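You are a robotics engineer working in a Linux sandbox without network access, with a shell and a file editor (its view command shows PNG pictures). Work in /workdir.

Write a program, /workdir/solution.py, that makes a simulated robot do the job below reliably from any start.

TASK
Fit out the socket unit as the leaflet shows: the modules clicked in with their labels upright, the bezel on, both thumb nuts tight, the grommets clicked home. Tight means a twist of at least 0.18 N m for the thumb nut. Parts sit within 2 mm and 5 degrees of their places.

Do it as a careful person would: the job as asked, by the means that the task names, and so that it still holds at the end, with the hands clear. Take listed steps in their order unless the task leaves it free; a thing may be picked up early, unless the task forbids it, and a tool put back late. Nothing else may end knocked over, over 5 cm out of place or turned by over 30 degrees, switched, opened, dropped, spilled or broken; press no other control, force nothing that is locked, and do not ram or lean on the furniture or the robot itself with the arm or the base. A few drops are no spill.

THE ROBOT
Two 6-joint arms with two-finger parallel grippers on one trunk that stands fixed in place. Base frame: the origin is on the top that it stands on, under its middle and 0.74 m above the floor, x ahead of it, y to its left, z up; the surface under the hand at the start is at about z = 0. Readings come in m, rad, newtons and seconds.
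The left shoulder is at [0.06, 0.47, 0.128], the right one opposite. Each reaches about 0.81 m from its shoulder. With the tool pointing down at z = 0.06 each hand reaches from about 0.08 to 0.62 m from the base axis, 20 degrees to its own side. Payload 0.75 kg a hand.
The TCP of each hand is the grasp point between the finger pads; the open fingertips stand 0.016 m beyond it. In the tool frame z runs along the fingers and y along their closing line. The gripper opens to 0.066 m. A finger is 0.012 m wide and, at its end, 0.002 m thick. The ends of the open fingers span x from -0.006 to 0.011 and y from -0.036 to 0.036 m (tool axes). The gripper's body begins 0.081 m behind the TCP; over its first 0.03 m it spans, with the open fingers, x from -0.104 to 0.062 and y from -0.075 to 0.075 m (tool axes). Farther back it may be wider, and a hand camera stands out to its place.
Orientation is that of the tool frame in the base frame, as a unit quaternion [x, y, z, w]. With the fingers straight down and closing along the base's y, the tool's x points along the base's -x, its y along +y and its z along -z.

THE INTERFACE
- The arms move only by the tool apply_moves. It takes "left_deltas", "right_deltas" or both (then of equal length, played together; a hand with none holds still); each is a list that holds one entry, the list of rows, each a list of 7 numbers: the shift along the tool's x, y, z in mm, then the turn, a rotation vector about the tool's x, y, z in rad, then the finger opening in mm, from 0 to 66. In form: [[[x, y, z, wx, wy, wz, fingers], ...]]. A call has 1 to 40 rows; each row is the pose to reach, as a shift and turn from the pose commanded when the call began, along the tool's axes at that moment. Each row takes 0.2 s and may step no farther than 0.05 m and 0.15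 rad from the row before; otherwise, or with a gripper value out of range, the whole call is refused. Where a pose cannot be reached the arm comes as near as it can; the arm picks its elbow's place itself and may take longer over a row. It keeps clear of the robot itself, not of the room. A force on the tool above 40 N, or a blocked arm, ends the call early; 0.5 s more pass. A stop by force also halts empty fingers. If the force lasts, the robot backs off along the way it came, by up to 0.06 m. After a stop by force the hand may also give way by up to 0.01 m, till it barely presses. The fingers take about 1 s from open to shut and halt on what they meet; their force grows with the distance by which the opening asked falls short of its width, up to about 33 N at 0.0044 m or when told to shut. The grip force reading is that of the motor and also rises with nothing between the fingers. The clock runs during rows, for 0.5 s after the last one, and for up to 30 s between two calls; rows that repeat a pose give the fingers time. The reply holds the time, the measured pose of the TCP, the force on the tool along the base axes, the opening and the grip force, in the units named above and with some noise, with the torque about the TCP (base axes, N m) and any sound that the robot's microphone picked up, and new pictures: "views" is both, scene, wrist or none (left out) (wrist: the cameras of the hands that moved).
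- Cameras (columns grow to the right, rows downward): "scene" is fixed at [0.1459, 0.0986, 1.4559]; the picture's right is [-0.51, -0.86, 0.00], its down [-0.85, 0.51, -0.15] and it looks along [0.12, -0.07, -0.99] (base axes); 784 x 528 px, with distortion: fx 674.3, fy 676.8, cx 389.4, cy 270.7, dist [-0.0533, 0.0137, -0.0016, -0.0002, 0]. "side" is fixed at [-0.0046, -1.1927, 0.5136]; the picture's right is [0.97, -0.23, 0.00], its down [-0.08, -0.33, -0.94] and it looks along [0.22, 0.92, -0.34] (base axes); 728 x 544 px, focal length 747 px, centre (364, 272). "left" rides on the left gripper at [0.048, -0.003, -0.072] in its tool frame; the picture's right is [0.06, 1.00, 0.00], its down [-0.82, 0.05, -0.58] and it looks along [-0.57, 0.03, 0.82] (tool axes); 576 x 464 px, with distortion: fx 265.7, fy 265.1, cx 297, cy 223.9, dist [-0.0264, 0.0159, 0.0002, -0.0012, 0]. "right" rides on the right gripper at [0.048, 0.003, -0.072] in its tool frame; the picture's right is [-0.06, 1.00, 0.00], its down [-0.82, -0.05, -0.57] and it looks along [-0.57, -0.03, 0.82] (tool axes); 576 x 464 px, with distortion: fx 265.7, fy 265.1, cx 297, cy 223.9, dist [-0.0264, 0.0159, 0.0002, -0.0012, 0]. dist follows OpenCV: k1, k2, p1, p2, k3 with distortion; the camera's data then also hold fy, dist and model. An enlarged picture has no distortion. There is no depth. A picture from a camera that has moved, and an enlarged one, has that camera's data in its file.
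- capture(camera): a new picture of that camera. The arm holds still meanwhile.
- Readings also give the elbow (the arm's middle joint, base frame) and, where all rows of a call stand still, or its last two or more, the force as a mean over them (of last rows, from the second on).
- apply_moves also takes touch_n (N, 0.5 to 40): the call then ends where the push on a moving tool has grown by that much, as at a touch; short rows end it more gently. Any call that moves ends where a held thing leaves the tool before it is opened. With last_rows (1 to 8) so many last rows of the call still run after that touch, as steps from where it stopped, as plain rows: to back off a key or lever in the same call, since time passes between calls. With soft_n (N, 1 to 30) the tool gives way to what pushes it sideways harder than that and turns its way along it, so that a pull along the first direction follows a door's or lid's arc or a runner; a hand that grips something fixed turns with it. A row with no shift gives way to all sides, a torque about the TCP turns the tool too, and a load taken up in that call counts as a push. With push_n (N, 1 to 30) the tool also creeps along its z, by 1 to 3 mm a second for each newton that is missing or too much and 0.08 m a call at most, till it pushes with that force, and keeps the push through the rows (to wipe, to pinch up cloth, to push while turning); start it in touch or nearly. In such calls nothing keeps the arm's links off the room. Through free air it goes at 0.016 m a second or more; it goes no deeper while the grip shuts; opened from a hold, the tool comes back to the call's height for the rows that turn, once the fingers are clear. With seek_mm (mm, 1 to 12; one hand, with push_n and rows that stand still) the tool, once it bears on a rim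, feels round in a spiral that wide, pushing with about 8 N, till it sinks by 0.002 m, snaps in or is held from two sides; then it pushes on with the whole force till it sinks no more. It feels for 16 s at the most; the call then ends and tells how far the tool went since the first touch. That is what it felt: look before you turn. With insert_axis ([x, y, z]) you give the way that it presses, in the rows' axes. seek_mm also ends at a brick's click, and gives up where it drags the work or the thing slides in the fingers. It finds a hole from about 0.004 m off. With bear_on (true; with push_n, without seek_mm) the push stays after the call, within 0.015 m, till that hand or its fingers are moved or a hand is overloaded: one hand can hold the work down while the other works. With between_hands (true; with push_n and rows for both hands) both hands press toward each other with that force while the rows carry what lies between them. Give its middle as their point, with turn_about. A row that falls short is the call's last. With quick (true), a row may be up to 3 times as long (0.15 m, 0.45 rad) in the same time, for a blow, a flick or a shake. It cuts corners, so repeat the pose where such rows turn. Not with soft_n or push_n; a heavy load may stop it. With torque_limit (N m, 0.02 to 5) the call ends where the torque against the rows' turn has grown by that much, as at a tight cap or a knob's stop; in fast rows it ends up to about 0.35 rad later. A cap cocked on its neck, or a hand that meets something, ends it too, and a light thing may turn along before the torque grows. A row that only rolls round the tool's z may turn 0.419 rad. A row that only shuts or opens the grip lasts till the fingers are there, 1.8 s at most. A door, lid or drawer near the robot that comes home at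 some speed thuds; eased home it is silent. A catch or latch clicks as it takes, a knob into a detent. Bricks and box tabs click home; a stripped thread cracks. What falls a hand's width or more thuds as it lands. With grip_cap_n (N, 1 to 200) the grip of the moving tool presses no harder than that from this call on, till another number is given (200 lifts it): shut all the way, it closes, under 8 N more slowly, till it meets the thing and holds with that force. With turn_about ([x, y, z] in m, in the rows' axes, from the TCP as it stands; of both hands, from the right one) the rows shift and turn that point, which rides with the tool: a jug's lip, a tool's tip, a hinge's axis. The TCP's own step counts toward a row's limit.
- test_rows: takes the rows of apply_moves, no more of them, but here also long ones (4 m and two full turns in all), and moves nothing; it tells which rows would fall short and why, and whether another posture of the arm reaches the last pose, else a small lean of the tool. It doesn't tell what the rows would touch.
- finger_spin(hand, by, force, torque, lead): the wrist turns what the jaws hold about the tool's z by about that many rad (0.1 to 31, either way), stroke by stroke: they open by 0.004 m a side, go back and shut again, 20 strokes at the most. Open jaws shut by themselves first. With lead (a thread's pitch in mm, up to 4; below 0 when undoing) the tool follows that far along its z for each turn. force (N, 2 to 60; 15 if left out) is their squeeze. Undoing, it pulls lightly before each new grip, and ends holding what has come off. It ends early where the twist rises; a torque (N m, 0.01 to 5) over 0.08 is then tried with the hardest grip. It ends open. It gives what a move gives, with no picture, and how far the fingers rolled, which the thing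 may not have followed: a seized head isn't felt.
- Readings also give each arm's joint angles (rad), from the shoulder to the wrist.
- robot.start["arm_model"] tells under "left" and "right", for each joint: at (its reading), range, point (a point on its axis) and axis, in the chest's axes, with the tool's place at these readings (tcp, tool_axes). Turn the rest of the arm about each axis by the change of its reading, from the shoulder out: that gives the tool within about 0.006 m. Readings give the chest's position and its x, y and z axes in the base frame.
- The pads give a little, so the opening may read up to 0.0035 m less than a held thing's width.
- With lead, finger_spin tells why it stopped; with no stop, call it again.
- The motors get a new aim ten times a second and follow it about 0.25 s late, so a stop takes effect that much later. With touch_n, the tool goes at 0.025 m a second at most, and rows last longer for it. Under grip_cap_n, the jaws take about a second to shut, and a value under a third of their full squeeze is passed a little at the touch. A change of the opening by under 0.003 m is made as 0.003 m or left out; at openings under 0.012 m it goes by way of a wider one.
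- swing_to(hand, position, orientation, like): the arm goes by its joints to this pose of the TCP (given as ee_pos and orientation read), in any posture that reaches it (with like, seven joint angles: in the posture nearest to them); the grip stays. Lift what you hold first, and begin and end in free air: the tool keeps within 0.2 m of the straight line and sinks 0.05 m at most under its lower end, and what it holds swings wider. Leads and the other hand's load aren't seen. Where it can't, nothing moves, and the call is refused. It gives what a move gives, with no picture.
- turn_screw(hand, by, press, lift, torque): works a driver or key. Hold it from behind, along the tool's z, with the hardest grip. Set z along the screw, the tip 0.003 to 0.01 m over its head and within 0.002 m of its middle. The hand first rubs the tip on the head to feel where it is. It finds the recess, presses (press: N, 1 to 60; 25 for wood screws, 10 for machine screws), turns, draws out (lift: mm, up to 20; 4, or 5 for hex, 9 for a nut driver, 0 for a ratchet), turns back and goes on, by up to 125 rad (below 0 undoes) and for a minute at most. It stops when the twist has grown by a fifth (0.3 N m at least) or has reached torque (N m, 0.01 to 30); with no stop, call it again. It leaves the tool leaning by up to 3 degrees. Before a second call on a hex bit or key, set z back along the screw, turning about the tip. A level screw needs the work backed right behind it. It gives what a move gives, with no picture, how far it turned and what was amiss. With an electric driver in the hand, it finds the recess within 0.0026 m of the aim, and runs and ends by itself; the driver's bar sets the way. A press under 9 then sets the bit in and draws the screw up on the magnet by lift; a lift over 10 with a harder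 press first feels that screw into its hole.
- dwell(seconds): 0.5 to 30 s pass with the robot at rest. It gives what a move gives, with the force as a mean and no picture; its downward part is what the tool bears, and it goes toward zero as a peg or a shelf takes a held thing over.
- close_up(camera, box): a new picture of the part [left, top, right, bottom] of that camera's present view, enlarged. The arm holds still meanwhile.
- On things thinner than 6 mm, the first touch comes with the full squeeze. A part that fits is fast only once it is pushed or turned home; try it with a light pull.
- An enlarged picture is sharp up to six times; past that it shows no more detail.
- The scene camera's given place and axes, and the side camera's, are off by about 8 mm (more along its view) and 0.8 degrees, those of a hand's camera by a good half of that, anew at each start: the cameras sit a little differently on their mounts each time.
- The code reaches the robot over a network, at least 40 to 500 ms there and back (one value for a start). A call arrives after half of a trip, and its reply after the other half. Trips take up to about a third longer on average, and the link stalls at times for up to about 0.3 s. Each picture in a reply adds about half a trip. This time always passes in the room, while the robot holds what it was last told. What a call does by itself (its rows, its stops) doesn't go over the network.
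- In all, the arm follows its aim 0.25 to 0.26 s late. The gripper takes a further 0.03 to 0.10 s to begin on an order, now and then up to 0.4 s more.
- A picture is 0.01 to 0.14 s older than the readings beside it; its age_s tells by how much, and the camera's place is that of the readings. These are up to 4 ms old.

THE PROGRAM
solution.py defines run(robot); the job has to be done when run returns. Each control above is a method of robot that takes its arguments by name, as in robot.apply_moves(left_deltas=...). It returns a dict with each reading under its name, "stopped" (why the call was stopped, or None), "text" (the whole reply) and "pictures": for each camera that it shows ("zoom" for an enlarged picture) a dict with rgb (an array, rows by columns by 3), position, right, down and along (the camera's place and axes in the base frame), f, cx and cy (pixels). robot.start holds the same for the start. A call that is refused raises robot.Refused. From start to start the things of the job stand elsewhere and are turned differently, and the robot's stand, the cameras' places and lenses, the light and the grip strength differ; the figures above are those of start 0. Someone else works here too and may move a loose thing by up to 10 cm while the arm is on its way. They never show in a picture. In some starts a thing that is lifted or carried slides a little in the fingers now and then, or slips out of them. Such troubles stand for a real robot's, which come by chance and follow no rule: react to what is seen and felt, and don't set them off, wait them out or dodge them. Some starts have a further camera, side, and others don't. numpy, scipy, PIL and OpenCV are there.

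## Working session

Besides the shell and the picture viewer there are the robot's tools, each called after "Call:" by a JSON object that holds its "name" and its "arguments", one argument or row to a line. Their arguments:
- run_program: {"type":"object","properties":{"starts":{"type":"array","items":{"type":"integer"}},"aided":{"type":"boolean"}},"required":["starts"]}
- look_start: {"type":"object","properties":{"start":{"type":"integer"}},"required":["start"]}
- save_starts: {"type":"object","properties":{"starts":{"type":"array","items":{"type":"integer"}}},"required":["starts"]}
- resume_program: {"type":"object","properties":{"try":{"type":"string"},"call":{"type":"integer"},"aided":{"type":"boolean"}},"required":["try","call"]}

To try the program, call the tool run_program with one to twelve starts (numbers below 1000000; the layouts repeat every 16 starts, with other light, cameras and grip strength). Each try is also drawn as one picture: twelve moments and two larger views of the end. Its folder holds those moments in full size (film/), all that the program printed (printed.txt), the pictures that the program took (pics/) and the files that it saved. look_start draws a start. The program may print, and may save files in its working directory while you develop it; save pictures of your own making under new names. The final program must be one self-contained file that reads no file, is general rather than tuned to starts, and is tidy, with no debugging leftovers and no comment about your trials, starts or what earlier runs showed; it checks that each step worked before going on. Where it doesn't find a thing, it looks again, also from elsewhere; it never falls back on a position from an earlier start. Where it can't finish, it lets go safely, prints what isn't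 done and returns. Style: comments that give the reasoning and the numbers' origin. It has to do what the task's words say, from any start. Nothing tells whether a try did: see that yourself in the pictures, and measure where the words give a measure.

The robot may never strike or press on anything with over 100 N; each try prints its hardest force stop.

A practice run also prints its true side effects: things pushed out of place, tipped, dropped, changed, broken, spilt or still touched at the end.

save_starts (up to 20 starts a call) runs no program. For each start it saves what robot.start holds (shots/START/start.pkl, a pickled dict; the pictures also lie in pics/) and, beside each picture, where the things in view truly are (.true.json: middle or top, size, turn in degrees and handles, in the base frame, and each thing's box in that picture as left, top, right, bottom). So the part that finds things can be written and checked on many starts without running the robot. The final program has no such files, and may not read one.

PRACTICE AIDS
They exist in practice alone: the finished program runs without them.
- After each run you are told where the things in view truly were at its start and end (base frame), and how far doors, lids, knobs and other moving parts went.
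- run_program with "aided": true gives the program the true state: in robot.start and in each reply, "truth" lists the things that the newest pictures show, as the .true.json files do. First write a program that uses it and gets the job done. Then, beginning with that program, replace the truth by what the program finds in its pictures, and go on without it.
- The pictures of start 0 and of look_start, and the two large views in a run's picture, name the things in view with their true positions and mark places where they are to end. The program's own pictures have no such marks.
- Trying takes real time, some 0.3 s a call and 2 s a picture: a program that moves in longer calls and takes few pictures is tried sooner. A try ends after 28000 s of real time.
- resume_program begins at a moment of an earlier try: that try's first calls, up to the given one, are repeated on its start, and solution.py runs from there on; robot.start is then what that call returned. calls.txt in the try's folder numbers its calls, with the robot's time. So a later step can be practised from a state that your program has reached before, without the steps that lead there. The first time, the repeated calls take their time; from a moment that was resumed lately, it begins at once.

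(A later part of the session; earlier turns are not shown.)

View /workdir/tmp/m.png

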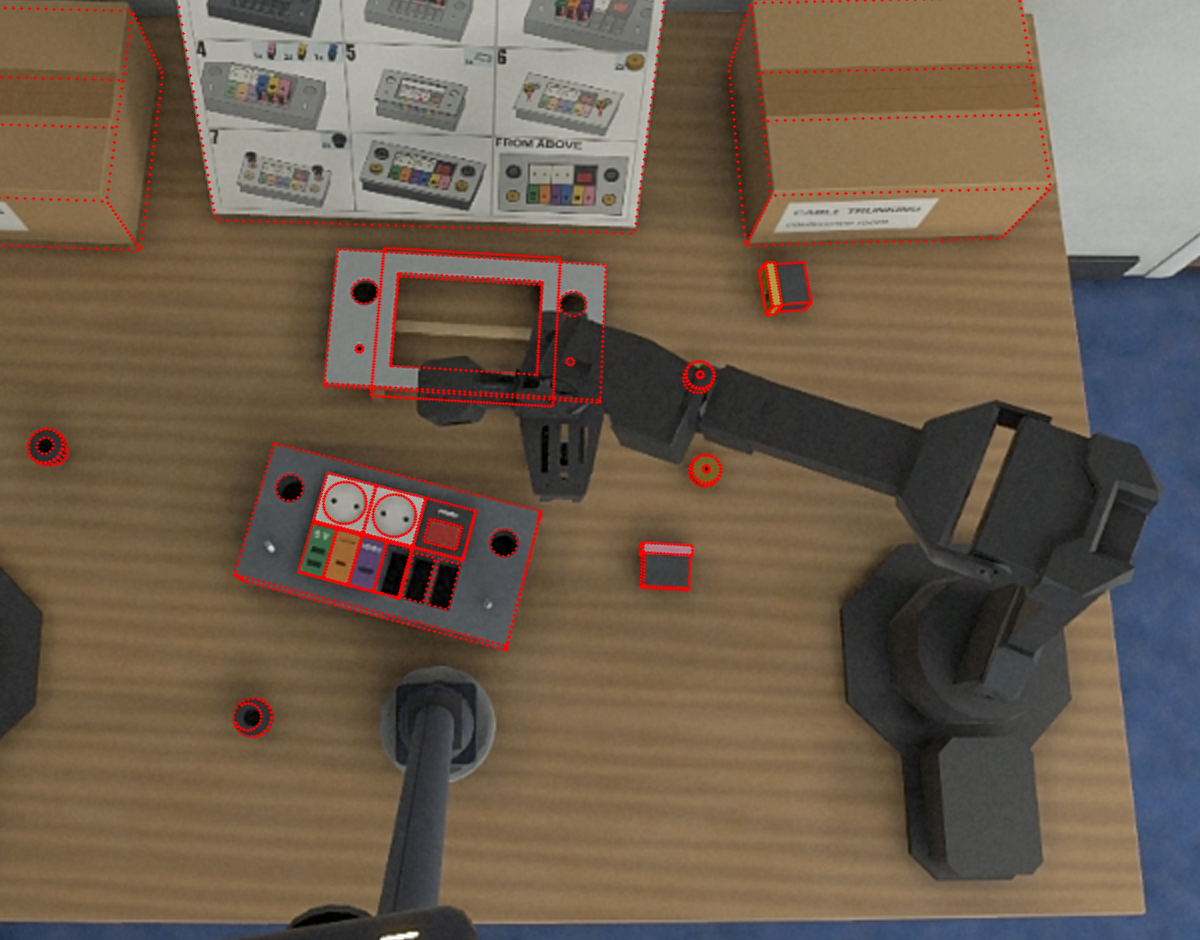

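```bash
cd /workdir; ls; wc -l src/*; cat build.py; cat exp/full.py; cat exp/devkit.py
```

```text
build.py
dev.py
ed.py
exp
pics
runs
shots
solution.py
src
start0
tmp
tools_mont.py
  176 src/a_geom.py
  322 src/b_see.py
   91 src/c_kin.py
  229 src/d_arm.py
  198 src/e_parts.py
  139 src/f_cal.py
  280 src/g_bench.py
  129 src/h_plan.py
  367 src/i_do.py
   16 src/j_run.py
 1947 total
import glob,sys
src=''.join(open(f).read() for f in sorted(glob.glob('/workdir/src/[a-y]_*.py')))
for f in sys.argv[1:]: src+=open(f).read()
compile(src,'solution.py','exec'); open('/workdir/solution.py','w').write(src); print(len(src.split('\n')),'lines')
_run=run
_fit=Fitter.fit
_survey=Fitter.survey
def stamp(b): return 'call %d t=%.0f wall=%.0f cpu=%.0f'%(len(b.robot.log)+b.robot.before,max(a.reply['t'] for a in b.arms),time.time()-b.robot.t0,time.process_time())
def survey(b):
    _survey(b); P('== survey',stamp(b),[[round(float(m),1) for m in v] for v in b.misses.values()],[t.name for t in b.loose() if t.pose is None],len(b.scenery)); keep(b,'state_s.pkl')
def fit(b,part):
    _fit(b,part); P('==',part.name,part.fitted,stamp(b)); keep(b,'state%d.pkl'%b.parts.index(part))
Fitter.survey,Fitter.fit=survey,fit
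def print(*a,_p=print,**k):
    if 'file' not in k and not str(a[0]).startswith(' '): DBG['quiet']=False; _p(*a,flush=True); DBG['quiet']=True
    return _p(*a,**k)
def run(robot):
    watchdog(5400); robot=Spy(robot); DBG['quiet']=DBG['loud']=True
    try: _run(robot)
    finally: pickle.dump(robot.log,open('log.pkl','wb'))


# ================================================================ development only
import threading, os, sys, time, pickle
np.set_printoptions(precision=2, suppress=True, linewidth=200)
def watchdog(sec):
    def f():
        threading.Event().wait(sec); print('WATCHDOG', flush=True); os._exit(3)
    threading.Thread(target=f, daemon=True).start()
class Spy:
    """Logs every call."""
    def __init__(s, robot):
        s._r = robot; s.first = s.start = robot.start; s.before = 0; s.Refused = robot.Refused; s.log = []; s.truth = {}; s.note(robot.start); s.t0=time.time(); s.spent={}
    def note(s, r):
        for t in r.get('truth') or []: s.truth.setdefault(t['name'], []); 
        names = {t['name'] for t in r.get('truth') or []}
        s.latest = r.get('truth') or getattr(s, 'latest', [])
    def __getattr__(s, name):
        f = getattr(s._r, name)
        def call(**k):
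            t = time.time(); r = f(**k); s.note(r); dt=time.time()-t
            a=s.spent.setdefault(name,[0,0.]); a[0]+=1; a[1]+=dt
            s.log.append((name, k, {a: b for a, b in r.items() if a not in ('pictures',)}, dt)); return r
        return call
def brief(r):
    keep=[l for l in r['text'].split('\n') if not re.match(r'(left|right)[_ ]|chest|t:',l)]
    return ' / '.join(keep)[:600]
def truth_pose_errors(b, truth):
    out=[]
    for th in b.loose():
        if th.pose is None: out.append(th.name[:8]+':LOST'); continue
        w=th.name.split(); key=w[1] if w[0] in('first','second','blue','yellow') else w[0]
        c=[t for t in truth if key in t['name'] and t['name']!='bezel rest']
        d=min((norm(np.array(t['centre'][:2])-th.middle()[:2]) for t in c),default=-1e-3)
        out.append('%.0f'%(d*1000))
    return ' '.join(out)
def keep(b,name='state.pkl'):
    d=dict(arms=[dict((k,v) for k,v in a.__dict__.items() if k in('offsets','mount','learnt','aim','asked','gains','hold','adrift'))|dict(load=a.load and a.load.name,grasp=a.load and a.load.kind.grasps.index(a.grasp)) for a in b.arms],
           scene=(b.scene.fix,b.scene.gains),things=[dict((k,v) for k,v in t.__dict__.items() if k not in('kind','shape','tried')) for t in [b.housing]+b.parts],
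           scenery=[([LEAFLET,CARTON,REST].index(t.kind),t.pose) for t in b.scenery],start=dict(b.robot.first),calls=len(b.robot.log)+b.robot.before)
    pickle.dump(d,open(name,'wb'))
def revive(robot,path,cls):
    d=pickle.load(open(path,'rb')); now=robot.start; robot.start=robot.first=d['start']; robot.before=d['calls']; b=cls(robot)
    for t,v in zip([b.housing]+b.parts,d['things']): t.__dict__.update(v)
    r=robot.dwell(seconds=.5) if hasattr(robot,'_r') else None
    for a,v in zip(b.arms,d['arms']):
        a.__dict__.update(v); a.load=next((p for p in b.parts if p.name==v['load']),None)
        if a.load: a.grasp=a.load.kind.grasps[v.get('grasp') or 0]
        if r: a.read(r)
        if a.asked>1: a.asked*=MM
    b.scene.fix,b.scene.gains=d['scene']
    for k,p in d['scenery']: t=Thing('scenery',[LEAFLET,CARTON,REST][k]); t.pose=p; b.scenery.append(t)
    b.housing.shape=b.assembly()
    return b

DBG=dict(n=0,on=True,loud=False)
def snap(view,shape,T,label,others=(),size=320):
    DBG['n']+=1
    v=view.around(carry(T,shape.middle),norm(shape.corners-shape.middle).max()+.005,1e9); sc=size/max(v.rgb.shape)
    im=cv2.resize((255*(v.rgb[...,::-1]/255.)**.7).astype('u1'),None,fx=sc,fy=sc,interpolation=cv2.INTER_AREA if sc<1 else cv2.INTER_CUBIC)
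    for u in v.project(carry(T,shape.points[v.shows(shape,T,shape.points,others)])): cv2.circle(im,tuple(np.round(((u+.5)*sc-.5)*8).astype(int).tolist()),7,(0,0,255),-1,cv2.LINE_AA,3)
    cv2.putText(im,'%d %s'%(DBG['n'],label),(2,14),0,.45,(255,255,255)); cv2.imwrite('dbg%03d.jpg'%DBG['n'],im)
_refine,_fit_near=refine,fit_near
def refine(views,shape,T,doubt,expected=None,others=(),*a,**k):
    fit=_refine(views,shape,T,doubt,expected,others,*a,**k); who=sys._getframe(1).f_code.co_name
    if who not in('fit_near','sight_housing','survey','track','<genexpr>','<listcomp>') and DBG['on']:
        snap(views[0],shape,fit.pose,'%s %.2f'%(who,fit.support),others)
        if DBG['loud']: print('   ',DBG['n'],who,'%.2f'%fit.support,gap(T,fit.pose)*np.r_[[1000]*3,[57.3]*3])
    return fit
_track=track
def track(view,shape,T,doubt,others=(),starts=()):
    fit=_track(view,shape,T,doubt,others,starts); who=sys._getframe(1).f_code.co_name
    if DBG['on']: snap(view,shape,fit.pose,'%s %.2f'%(who,fit.support),others)
    if DBG['loud']: print('   ',DBG['n'],who,'%.2f'%fit.support,gap(T,fit.pose)*np.r_[[1000]*3,[57.3]*3])
    return fit
def fit_near(view,thing,poses,radius,others):
    r=_fit_near(view,thing,poses,radius,others); who=sys._getframe(1).f_code.co_name
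    if who not in('undisturbed','<genexpr>','spot') or (who=='undisturbed' and r[0]<SURE):
        snap(view,thing.shape,r[1],'%s %.2f'%(who,r[0]),others)
        if DBG['loud']: print('   ',DBG['n'],who,thing.name,'%.2f'%r[0],gap(thing.pose,r[1])*np.r_[[1000]*3,[57.3]*3])
    return r
def sound(r):
    return ' '.join(l for l in r['text'].split('\n') if not re.match(r'(left|right)[_ ]|chest|t:|truth|picture',l))[:300]

_out=[]
def P(*a):
    if not _out: _out.append(open('out.txt','w'))
    print(*[round(x,4) if isinstance(x,float) else x for x in a],file=_out[0],flush=True)
def print(*a,_p=print,**k):
    if 'file' in k or not DBG.get('quiet'): return _p(*a,**k)
    P(*a)
```

```bash
cd /workdir; cat src/a_geom.py src/b_see.py src/c_kin.py
```

```text
import collections
import contextlib
import copy
import functools
import itertools
import math
import re

import cv2
import numpy as np
from scipy.spatial import ConvexHull
from scipy.spatial.transform import Rotation

MM = 1e-3
DEG = np.pi / 180
X, Y, Z = np.eye(3)


# ---------------------------------------------------------------- poses (4 x 4, metres)

def turn(vector):
    """The pose that only turns, by a rotation vector."""
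    T = np.eye(4)
    T[:3, :3] = Rotation.from_rotvec(vector).as_matrix()
    return T


def shift(x, y=None, z=None):
    """The pose that only shifts, by a vector or by three numbers."""
    T = np.eye(4)
    T[:3, 3] = x if y is None else (x, y, z)
    return T


def inv(T):
    out = np.eye(4)
    out[:3, :3] = T[:3, :3].T
    out[:3, 3] = -T[:3, :3].T @ T[:3, 3]
    return out


def carry(T, points):
    return points @ T[:3, :3].T + T[:3, 3]


def rotvec(T):
    return Rotation.from_matrix(T[:3, :3]).as_rotvec()


def gap(A, B):
    """The shift and the turn (base axes) that lead from pose A to pose B."""
    return np.r_[B[:3, 3] - A[:3, 3], rotvec(B @ inv(A))]


def nudge(T, step):
    """T shifted by step[:3] and turned about its own origin by step[3:] (base axes)."""
    out = turn(step[3:]) @ T
    out[:3, 3] = T[:3, 3] + step[:3]
    return out


def norm(v):
    return np.linalg.norm(v, axis=-1)


def raised(T, height):
    return shift(0, 0, height) @ T


def heading(T):
    return np.arctan2(T[1, 0], T[0, 0])


def level(T, z):
    """T stood level at height z, with its heading kept."""
    return shift(T[0, 3], T[1, 3], z) @ turn(Z * heading(T))


DOWN = turn(Y * np.pi)      # fingers straight down, closing along y


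# ---------------------------------------------------------------- shapes

def slab(size_x, size_y, z0, z1, x=0.0, y=0.0):
    """Corners of a box, from millimetres: the lower ring, then the upper one."""
    ring = np.array([(-1, -1), (1, -1), (1, 1), (-1, 1)]) * (size_x / 2, size_y / 2) + (x, y)
    return np.array([(*p, z) for z in (z0, z1) for p in ring]) * MM


def drum(diameter, z0, z1, x=0.0, y=0.0, sides=24):
    """Corners of an upright cylinder, likewise."""
    a = np.arange(sides) * 2 * np.pi / sides
    ring = np.c_[np.cos(a), np.sin(a)] * diameter / 2 / np.cos(np.pi / sides) + (x, y)
    return np.array([(*p, z) for z in (z0, z1) for p in ring]) * MM


def rim(prism):
    """The edges round the top of a slab or drum."""
    top = prism[len(prism) // 2:]
    return list(zip(top, np.roll(top, -1, axis=0)))


def edges_of(prism):
    """All its edges; a drum has no upright ones."""
    n = len(prism) // 2
    return rim(prism) + rim(prism[::-1]) + (list(zip(prism[:n], prism[n:])) if n == 4 else [])


def planes_of(corners):
    """A convex solid as its faces' planes: normal and offset, positive outside."""
    return np.unique(np.round(ConvexHull(corners).equations, 6), axis=0)


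def placed(T, solids):
    back = inv(T)
    return [planes @ back for planes in solids]


def distance(points, planes):
    """How far points lie outside a convex solid (too little, off its corners)."""
    return (points @ planes[:, :3].T + planes[:, 3]).max(axis=-1)


def spread(segments, step):
    """Points along segments, about one step apart, each with its stretch of the segment."""
    points, stretches = [], []
    for a, b in segments:
        n = max(1, round(norm(b - a) / step))
        points += [a + (b - a) * (i + 0.5) / n for i in range(n)]
        stretches += [(b - a) / n] * n
    return np.array(points), np.array(stretches)


def skin(corners, step):
    """Points on the faces of a convex solid, about one step apart and clear of its edges."""
    hull, points = ConvexHull(corners), []
    for plane in planes_of(corners):
        face = hull.points[np.abs(hull.points @ plane[:3] + plane[3]) < 1e-5]
        middle = face.mean(axis=0)
        sides = face[1:] - face[0]
        u = sides[norm(sides).argmin()] / norm(sides).min()
        axes = np.array([u, np.cross(plane[:3], u)])
        sizes = np.ptp((face - middle) @ axes.T, axis=0)
        counts = np.maximum(np.round(sizes / step), 1).astype(int)
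        grid = itertools.product(*((np.arange(n) + 0.5) / n - 0.5 for n in counts))
        points += [middle + (np.array(cell) * sizes) @ axes for cell in grid]
    points = np.array(points)
    return points[distance(points, planes_of(corners)) < 1e-5]


def outline(corners, step):
    """Points all over a slab or drum: its corners, its edges and its faces."""
    return np.vstack([corners, spread(edges_of(corners), step)[0], skin(corners, 1.5 * step)])


class Shape:
    """A thing as the cameras and the hands meet it: convex solids, edges, coloured faces."""

    def __init__(self, prisms, edges, paint=(), step=3 * MM):
        self.prisms, self.corners = list(prisms), np.vstack(prisms)
        self.solids = [planes_of(p) for p in prisms]
        self.points, self.stretches = spread(edges, step)
        self.paint = list(paint)            # pairs of a colour's name and points that have it
        self.middle = (self.corners.min(axis=0) + self.corners.max(axis=0)) / 2

    def joined(self, part, T):
        """This shape with another one fixed to it at T; of that, the bare edges and the top's colours count."""
        both = copy.copy(self)
        both.prisms = self.prisms + [carry(T, p) for p in part.prisms]
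        both.solids = self.solids + placed(T, part.solids)
        points = np.vstack([self.points, carry(T, part.points)])
        stretches = np.vstack([self.stretches, part.stretches @ T[:3, :3].T])
        bare = np.min([distance(points, planes) for planes in both.solids], axis=0) > -0.5 * MM
        both.points, both.stretches = points[bare], stretches[bare]
        both.paint = self.paint + [(name, carry(T, spots)) for name, spots in part.paint if not spots[:, 2].any()]
        return both


# ---------------------------------------------------------------- pictures

class View:
    """One picture, with the best known pose of its camera and the solids that block its sight."""

    def __init__(self, picture, camera_pose=None, blockers=(), gains=1.0):
        self.rgb = np.clip(picture["rgb"] * np.float32(gains), 0, 255).astype(np.uint8)
        self.focal = np.array([picture["f"], picture.get("fy", picture["f"])], float)
        self.centre = np.array([picture["cx"], picture["cy"]], float) - 0.5     # to pixel middles
        self.lens = np.array(picture.get("dist", np.zeros(5)), float)
        self.pose = given_pose(picture) if camera_pose is None else camera_pose
        self.blockers = list(blockers)

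    def project(self, points):
        c = carry(inv(self.pose), points)
        depth = np.maximum(c[..., 2], 1e-3)
        x, y = c[..., 0] / depth, c[..., 1] / depth
        r2 = np.minimum(x * x + y * y, 3.0)
        k1, k2, p1, p2 = self.lens[:4]
        radial = 1 + r2 * (k1 + k2 * r2)
        bent = np.stack([x * radial + 2 * p1 * x * y + p2 * (r2 + 2 * x * x),
                         y * radial + p1 * (r2 + 2 * y * y) + 2 * p2 * x * y], axis=-1)
        return bent * self.focal + self.centre

    def depth(self, points):
        return (points - self.pose[:3, 3]) @ self.pose[:3, 2]

    def scale(self, point):
        """Pixels a metre at that point."""
        return self.focal[0] / max(self.depth(point), 0.02)

    def margin(self, points):
        """How many pixels inside the picture points lie."""
        uv = self.project(points)
        inside = np.minimum(uv, np.array(self.rgb.shape[1::-1]) - 1 - uv).min(axis=-1)
        return np.where(self.depth(points) > 0.02, inside, -1e3)

    def clear(self, points, solids, slack):
        """Which points no solid hides; the solids count as smaller by slack."""
        seen = np.ones(len(points), bool)
        rays = self.pose[:3, 3] - points
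        for planes in solids:
            start = points @ planes[:, :3].T + planes[:, 3] + slack
            rate = rays @ planes[:, :3].T
            cross = -start / np.where(np.abs(rate) < 1e-12, 1e-12, rate)
            enter = np.where(rate < -1e-12, cross, 0).max(axis=1)
            leave = np.where(rate > -1e-12, cross, 1).min(axis=1)
            seen &= enter >= leave
        return seen

    def hides(self, planes, point, radius):
        """Whether a solid may hide anything within a radius of a point."""
        return not self.clear(point[None], [planes], -radius)[0]

    def faces(self, shape, T, points):
        """Which points of a shape at pose T aren't hidden by the shape itself."""
        return self.clear(carry(T, points), placed(T, shape.solids), 0.15 * MM)

    def open_to(self, points, others=()):
        """Which points lie in the picture, and behind nothing else."""
        return (self.margin(points) > 3) & self.clear(points, [*self.blockers, *others], -0.7 * MM)

    def shows(self, shape, T, points, others=()):
        return self.faces(shape, T, points) & self.open_to(carry(T, points), others)

    def around(self, point, radius, scale):
        """The part within a radius of a point, shrunk to at most that many pixels a metre."""
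        size = np.array(self.rgb.shape[1::-1])
        middle, reach = self.project(point), 1.25 * radius * self.scale(point) + 6
        low = np.clip(np.floor(middle - reach), 0, size - 16).astype(int)
        high = np.clip(np.ceil(middle + reach), low + 16, size).astype(int)
        new = np.maximum(np.round((high - low) * min(1.0, scale / self.scale(point))), 8).astype(int)
        part = copy.copy(self)
        part.rgb = cv2.resize(self.rgb[low[1]:high[1], low[0]:high[0]], tuple(map(int, new)),
                              interpolation=cv2.INTER_AREA)
        factor = new / (high - low)
        part.focal, part.centre = self.focal * factor, (self.centre - low + 0.5) * factor - 0.5
        return part

    def tones(self):
        """Logarithmic brightness, so that an edge is as strong in shade as in light."""
        return np.log(self.rgb.astype(np.float32) + 20)

    def trace(self, T, points, stretches):
        """Edge points in the picture: place, unit normal and half of the stretch that each stands for."""
        uv = self.project(carry(T, points))
        half = self.project(carry(T, points + stretches / 2)) - uv
        along = half / (norm(half)[:, None] + 1e-9)
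        return uv, along[:, ::-1] * (-1, 1), half


def given_pose(picture):
    axes = np.array([picture["right"], picture["down"], picture["along"]], float).T
    T = shift(np.array(picture["position"], float))
    T[:3, :3] = Rotation.from_matrix(axes).as_matrix()
    return T


def sample(image, uv):
    flat = uv.reshape(len(uv), -1, 2).astype(np.float32)
    values = cv2.remap(image, flat, None, cv2.INTER_LINEAR, borderMode=cv2.BORDER_REPLICATE)
    return values.reshape(*uv.shape[:-1], -1)


def edge_candidates(tones, uv, normal, half, reach):
    """The four strongest edges across each edge point: offsets (px) and strengths (0 to 1)."""
    across = np.arange(-np.ceil(reach) - 2, np.ceil(reach) + 2.1, 0.5)
    along = half * np.maximum(1, 2.5 / (norm(half) + 1e-9))[:, None]
    grid = (uv[:, None, None] + np.linspace(-1, 1, 9)[:, None, None] * along[:, None, None]
            + across[:, None] * normal[:, None, None])
    profile = sample(tones, grid).mean(axis=1)
    slope = norm(profile[:, 4:] - profile[:, :-4])
    slope = (slope[:, :-2] + 2 * slope[:, 1:-1] + slope[:, 2:]) / 4
    before, here, after = slope[:, :-2], slope[:, 1:-1], slope[:, 2:]
    offset = across[4:-4] + 0.25 * (before - after) / np.minimum(before - 2 * here + after, -1e-9)
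    # Most of a profile crosses no edge, so its lower slopes tell the picture's grain.
    grain = 0.015 + 1.5 * np.percentile(slope, 25)
    strength = np.where((here > before) & (here >= after), np.maximum(here - grain, 0), 0)
    best = np.argsort(-strength, axis=1)[:, :4]
    strength = np.take_along_axis(strength, best, axis=1)
    return np.take_along_axis(offset, best, axis=1), strength / (strength + 0.12)


class Fit:
    """A fitted pose, the share of its edges that was found, and the fit's information matrix."""

    def __init__(self, pose, support=0.0, information=None):
        self.pose, self.support, self.information = pose, support, information


def refine(views, shape, T, doubt, expected=None, others=(), widths=(1.2 * MM, 0.6 * MM, 0.3 * MM, 0.2 * MM)):
    """Lay the shape's edges on those of the pictures, from a pose that is about right.

    Each edge point weighs the picture's edges near it, within widths that narrow from round to
    round. doubt (a 6 x 6 covariance, as in gap) tells how far the pose may leave the expected one.
    """
    expected = T if expected is None else expected
    stiffness = np.linalg.inv(doubt)
    tones = [view.tones() for view in views]
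    support, information = 0.0, np.zeros((6, 6))
    for width in widths:
        found = []
        for view, image in zip(views, tones):
            seen = view.shows(shape, T, shape.points, others)
            if seen.sum() < 8:
                continue
            points = shape.points[seen]
            uv, normal, half = view.trace(T, points, shape.stretches[seen])
            scale = view.scale(carry(T, shape.middle))
            sigma = max(width * scale, 0.65)
            # Bevels and blur bias whole edges alike, so many points tell little more than 30.
            error = np.hypot(0.25, 0.12 * MM * scale) * np.sqrt(max(1, len(points) / 30))
            found.append((view, points, uv, normal, sigma, error,
                          *edge_candidates(image, uv, normal, half, 3 * sigma)))
        if not found:
            return Fit(T, 0.0, information)
        for _ in range(3):
            information, pull, shares = np.zeros((6, 6)), np.zeros(6), []
            for view, points, uv, normal, sigma, error, offset, strength in found:
                world = carry(T, points)
                now = view.project(world)
                slope = np.stack([((view.project(world + 1e-5 * axis) - now) * normal).sum(axis=1) / 1e-5
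                                  for axis in (X, Y, Z)], axis=1)
                J = np.c_[slope, np.cross(world - T[:3, 3], slope)] / error
                miss = offset - ((now - uv) * normal).sum(axis=1)[:, None]
                weight = strength * np.exp(-0.5 * (miss / sigma) ** 2)
                weight /= weight.sum(axis=1, keepdims=True) + 0.15
                shares.append(weight.sum(axis=1))
                information += J.T @ (J * shares[-1][:, None])
                pull += J.T @ (weight * miss).sum(axis=1) / error
            T = nudge(T, np.linalg.solve(information + stiffness, pull + stiffness @ gap(T, expected)))
        support = np.concatenate(shares).mean()
    return Fit(T, support, information)


def track(view, shape, T, doubt, others=(), starts=()):
    """Fit a shape that has probably stayed at T; starts are other poses from which to try.

    A wide search can be led astray by edges behind the thing, so it has to fit clearly better.
    """
    close = refine([view], shape, T, doubt, None, others, np.array([0.5, 0.3, 0.2, 0.2]) * MM)
    wide = max((refine([view], shape, start, doubt, start, others, np.geomspace(2, 0.2, 5) * MM)
                for start in [T, *(starts if close.support < 0.6 else ())]), key=lambda fit: fit.support)
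    return wide if wide.support > close.support + 0.04 else close


def doubt(shifts, turns, frame=np.eye(4)):
    """A covariance from standard deviations in mm and degrees, along the axes of a frame."""
    axes = np.kron(np.eye(2), frame[:3, :3])
    return axes @ np.diag(np.r_[np.multiply(shifts, MM), np.multiply(turns, DEG)] ** 2) @ axes.T


def edge_maps(view):
    """For eight directions, how clearly each pixel lies on or beside an edge that faces that way."""
    tones = cv2.GaussianBlur(view.tones(), (0, 0), 0.8)
    gx, gy = (cv2.Sobel(tones, cv2.CV_32F, *d) / 8 for d in ((1, 0), (0, 1)))
    xx, xy, yy = (cv2.blur((a * b).sum(axis=2), (3, 3)) for a, b in ((gx, gx), (gx, gy), (gy, gy)))
    maps = []
    for angle in np.arange(8) * np.pi / 8:
        c, s = np.float32(np.cos(angle)), np.float32(np.sin(angle))
        across = np.maximum(c * c * xx + 2 * c * s * xy + s * s * yy, 0)
        strength = np.maximum(np.sqrt(across) - 1.5 * np.sqrt(np.maximum(xx + yy - across, 0)), 0)
        maps.append(strength / (strength + 0.04))
    return maps


# Colours as log(red / green) and log(blue / green), measured on the parts; light hardly changes them.
HUES = {"green": (-0.58, -0.45), "orange": (0.47, -0.70), "purple": (0.26, 0.47), "blue": (-0.38, 0.44),
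        "yellow": (0.14, -1.15), "pink": (0.40, 0.10), "red": (1.12, -0.15), "brass": (0.21, -0.92),
        "card": (0.25, -0.45), "wood": (0.22, -0.38)}
WOOD = np.array([96, 74, 46.5])     # the table's red, green and blue in a usual picture


def colour_map(rgb, name):
    """How well each pixel has one of the HUES, or is "grey", or a "dark" or "light" grey (0 to 1)."""
    tones = np.log(rgb.astype(np.float32) + 12)
    a, b = tones[..., 0] - tones[..., 1], tones[..., 2] - tones[..., 1]
    if name in HUES:
        x, y = HUES[name]
        along, across = (a * x + b * y) / (x * x + y * y), (a * y - b * x) / math.hypot(x, y)
        return np.exp(-0.5 * (((along - 1) / 0.22) ** 2 + (across / 0.12) ** 2))
    grey = np.exp(-0.5 * (a * a + (b + 0.02) ** 2) / 0.14 ** 2)
    # The mean tone is about 4.0 on a module's body, 4.35 on the housing and 4.9 on the bezel.
    side = {"grey": 1, "dark": (4.6 - tones.mean(axis=-1)) / 0.35, "light": (tones.mean(axis=-1) - 4.35) / 0.35}
    return grey * np.clip(side[name], 0, 1)


def search(view, shape, poses, radius, others=(), scale=1200.0, alone=False):
    """Try each pose at every shift within a radius; gives (score, pose) for each, the best first.

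    The score (0 to 1) is the geometric mean of the shares of edges met, of faces that have their
    colours and, for a thing alone on the table, of bare wood round it. What is hidden counts as 0.3.
    """
    middle = carry(poses[0], shape.middle)
    part = view.around(middle, radius + norm(shape.corners - shape.middle).max() * 1.3, scale)
    reach = int(np.ceil(radius * part.scale(middle)))
    rim_width = 2 + 2 * MM * part.scale(middle)
    maps = dict(enumerate(edge_maps(part)))
    maps.update({name: colour_map(cv2.blur(part.rgb, (3, 3)), name) for name in {"wood", *dict(shape.paint)}})
    side = 2 * reach + 1
    windows = {key: np.lib.stride_tricks.sliding_window_view(np.pad(image, reach, constant_values=0.1),
                                                             (side, side))
               for key, image in maps.items()}

    def total(key, uv):
        column, row = np.clip(np.round(uv).astype(int), 0, np.array(part.rgb.shape[1::-1]) - 1).T
        return windows[key][row, column].sum(axis=0)

    results = []
    for T in poses:
        facing = part.faces(shape, T, shape.points)
        seen = facing & part.open_to(carry(T, shape.points), others)
        if seen.sum() < 12:
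            continue
        uv, normal, _ = part.trace(T, shape.points[seen], shape.stretches[seen])
        way = np.round(np.arctan2(normal[:, 1], normal[:, 0]) / (np.pi / 8)).astype(int) % 8
        terms = [(1, sum(total(k, uv[way == k]) for k in range(8)) / len(uv))]
        for name, points in shape.paint:
            points = points[part.shows(shape, T, points, others)]
            if len(points):
                terms.append((min(1, len(points) / 12), total(name, part.project(carry(T, points))) / len(points)))
        if alone:
            terms.append((1, total("wood", halo(part.project(carry(T, shape.corners)), rim_width)) / 32))
        score = np.exp(sum(w * np.log(share + 0.01) for w, share in terms) / sum(w for w, _ in terms))
        score = 0.3 + (score - 0.3) * min(seen.sum() / min(facing.sum(), 130), 1)
        row, column = np.unravel_index(score.argmax(), score.shape)
        # The shift in the picture is taken as a shift across the table.
        spot = carry(T, shape.middle)
        here = part.project(spot)
        slope = np.stack([part.project(spot + MM * axis) - here for axis in (X, Y)], axis=1) / MM
        step = np.linalg.solve(slope.T @ slope + 1e3 * np.eye(2), slope.T @ (column - reach, row - reach))
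        results.append((float(score[row, column]), shift(*step, 0) @ T))
    return sorted(results, key=lambda result: -result[0])


def halo(uv, width):
    """32 points that lie that far outside the outline of some points in a picture."""
    ring = cv2.convexHull(uv.astype(np.float32))[:, 0].astype(float)
    sides = np.roll(ring, -1, axis=0) - ring
    lengths = norm(sides) + 1e-9
    way = (np.arange(32) + 0.5) / 32 * lengths.sum()
    k = np.searchsorted(np.cumsum(lengths), way)
    along = sides[k] / lengths[k, None]
    return ring[k] + along * (way - np.cumsum(lengths)[k] + lengths[k])[:, None] + width * along[:, ::-1] * (1, -1)


class Camera:
    """The scene camera. Its given pose is off by some 8 mm and 0.8 degrees, which `fix` makes good."""

    def __init__(self, robot, name):
        self.robot, self.name = robot, name
        self.first = robot.start["pictures"][name]
        self.fix = np.eye(4)
        # Each camera has its own cast and brightness; the table's wood, which all see at first, evens them out.
        pixels = self.first["rgb"].reshape(-1, 3).astype(float)
        wood = pixels[(pixels[:, 0] > 1.2 * pixels[:, 2]) & (pixels[:, 1] > 25)]
        self.gains = np.clip(WOOD / np.median(wood, axis=0), 0.6, 1.5) if len(wood) > 1000 else 1.0

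    def frame(self):
        """What the whole picture would take in now."""
        return View(self.first, self.fix @ given_pose(self.first))

    def view(self, picture):
        return View(picture, self.fix @ given_pose(picture), gains=self.gains)

    def look(self, points=None):
        """A new picture: the whole one, or the enlarged part that holds these points."""
        if points is None:
            return self.view(self.robot.capture(camera=self.name)["pictures"][self.name])
        size = np.array(self.first["rgb"].shape[1::-1])
        uv = np.clip(self.frame().project(points), 0, size)
        low, high = uv.min(axis=0), uv.max(axis=0)
        half = size / 2 * np.clip(((high - low) / size).max(), 1 / 6, 1)
        middle = np.clip((low + high) / 2, half, size - half)
        box = [int(round(v)) for v in (*(middle - half), *(middle + half))]
        return self.view(self.robot.close_up(camera=self.name, box=box)["pictures"]["zoom"])


def cube(middle, reach):
    return middle + reach * np.array(list(itertools.product((-1, 1), repeat=3)))


# ---------------------------------------------------------------- the arms' kinematics

def about(axis, angle):
    """Rotation matrices about the x, y or z axis (0, 1, 2), for one angle or many."""
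    c, s = np.cos(angle), np.sin(angle)
    R = np.zeros(np.shape(angle) + (3, 3))
    i, j = (axis + 1) % 3, (axis + 2) % 3
    R[..., axis, axis] = 1
    R[..., i, i], R[..., i, j], R[..., j, i], R[..., j, j] = c, -s, s, c
    return R


class Chain:
    """The six turning joints of an arm: waist, shoulder, elbow, forearm roll, wrist bend, wrist roll.

    Both arms are alike but for the sense in which three joints are read. The links' lengths are
    those between the joint axes of robot.start["arm_model"].
    """
    UPPER = np.array([0.06, 0.0, 0.3])      # shoulder to elbow, with the shoulder at 0
    FORE, HAND = 0.3, 0.2                   # elbow to wrist, wrist to TCP
    TOOL = about(1, np.pi / 2)              # the tool's z runs along the hand's link

    def __init__(self, model, chest):
        joints = [0, 1, 3, 4, 5, 6]
        self.sense = np.where([1, 0, 0, 1, 0, 1], np.sign(model["axis"][0][2]), 1.0)
        self.limits = np.sort(np.array(model["range"])[joints] * self.sense[:, None], axis=1)
        self.shoulder = np.array(model["point"][1]) + np.round(chest, 3)

    def forward(self, q):
        """The tool's pose, and a point and the direction of each joint's axis."""
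        waist = about(2, q[..., 0])
        upper = waist @ about(1, q[..., 1])
        fore = upper @ about(1, q[..., 2] - np.pi / 2)
        rolled = fore @ about(0, q[..., 3])
        bent = rolled @ about(1, q[..., 4])
        elbow = self.shoulder + upper @ self.UPPER
        wrist = elbow + self.FORE * fore[..., 0]
        T = np.zeros(q.shape[:-1] + (4, 4))
        T[..., :3, :3] = bent @ about(0, q[..., 5]) @ self.TOOL
        T[..., :3, 3], T[..., 3, 3] = wrist + self.HAND * bent[..., 0], 1
        shoulder = np.broadcast_to(self.shoulder, elbow.shape)
        points = np.stack([shoulder, shoulder, elbow, wrist, wrist, wrist], axis=-2)
        axes = np.stack([waist[..., 2], waist[..., 1], upper[..., 1],
                         fore[..., 0], rolled[..., 1], bent[..., 0]], axis=-2)
        return T, points, axes

    def pose(self, q):
        return self.forward(q)[0]

    def inverse(self, T):
        """Joint angles for one pose or many, elbow up and wrist bent down; out of reach, stretched."""
        R = T[..., :3, :3] @ self.TOOL.T
        wrist = T[..., :3, 3] - self.HAND * R[..., 0] - self.shoulder
        upper, span = norm(self.UPPER), norm(wrist)
        kink = np.arctan2(self.UPPER[0], self.UPPER[2])

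        def corner(a, b, c):
            return np.arccos(np.clip((a * a + b * b - c * c) / (2 * a * b), -1, 1))

        waist = np.arctan2(wrist[..., 1], wrist[..., 0])
        shoulder = np.arccos(wrist[..., 2] / span) - corner(upper, span, self.FORE) - kink
        elbow = np.pi - corner(upper, self.FORE, span) + kink
        M = np.swapaxes(about(2, waist) @ about(1, shoulder + elbow - np.pi / 2), -1, -2) @ R
        return np.stack([waist, shoulder, elbow, np.arctan2(M[..., 1, 0], -M[..., 2, 0]),
                         np.arccos(np.clip(M[..., 0, 0], -1, 1)),
                         np.arctan2(M[..., 0, 1], M[..., 0, 2])], axis=-1)

    def jacobian(self, q):
        T, points, axes = self.forward(q)
        return np.c_[np.cross(axes, T[:3, 3] - points), axes].T


def way_between(start, goal):
    """Joint angles on the straight way between two postures, in steps that one row can take."""
    span = np.abs(goal - start)
    count = int(np.ceil(max(span @ (0.6, 0.6, 0.45, 0.2, 0.2, 0) / 0.04, span.sum() / 0.115, 1)))
    return start + (goal - start) * np.linspace(0, 1, count + 1)[1:, None]


def least_squares(residual, count, rounds=4):
    """Gauss-Newton from zero; residuals beyond three standard deviations count less and less."""
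    x = np.zeros(count)
    for k in range(rounds):
        r = residual(x)
        if k < 2:
            J = np.stack([(residual(x + step) - r) / 1e-6 for step in 1e-6 * np.eye(count)], axis=1)
        weight = 1 / (1 + (r / 3) ** 2) if k > 1 else np.ones(len(r))
        x -= np.linalg.solve(J.T @ (J * weight[:, None]), J.T @ (weight * r))
    return x
```

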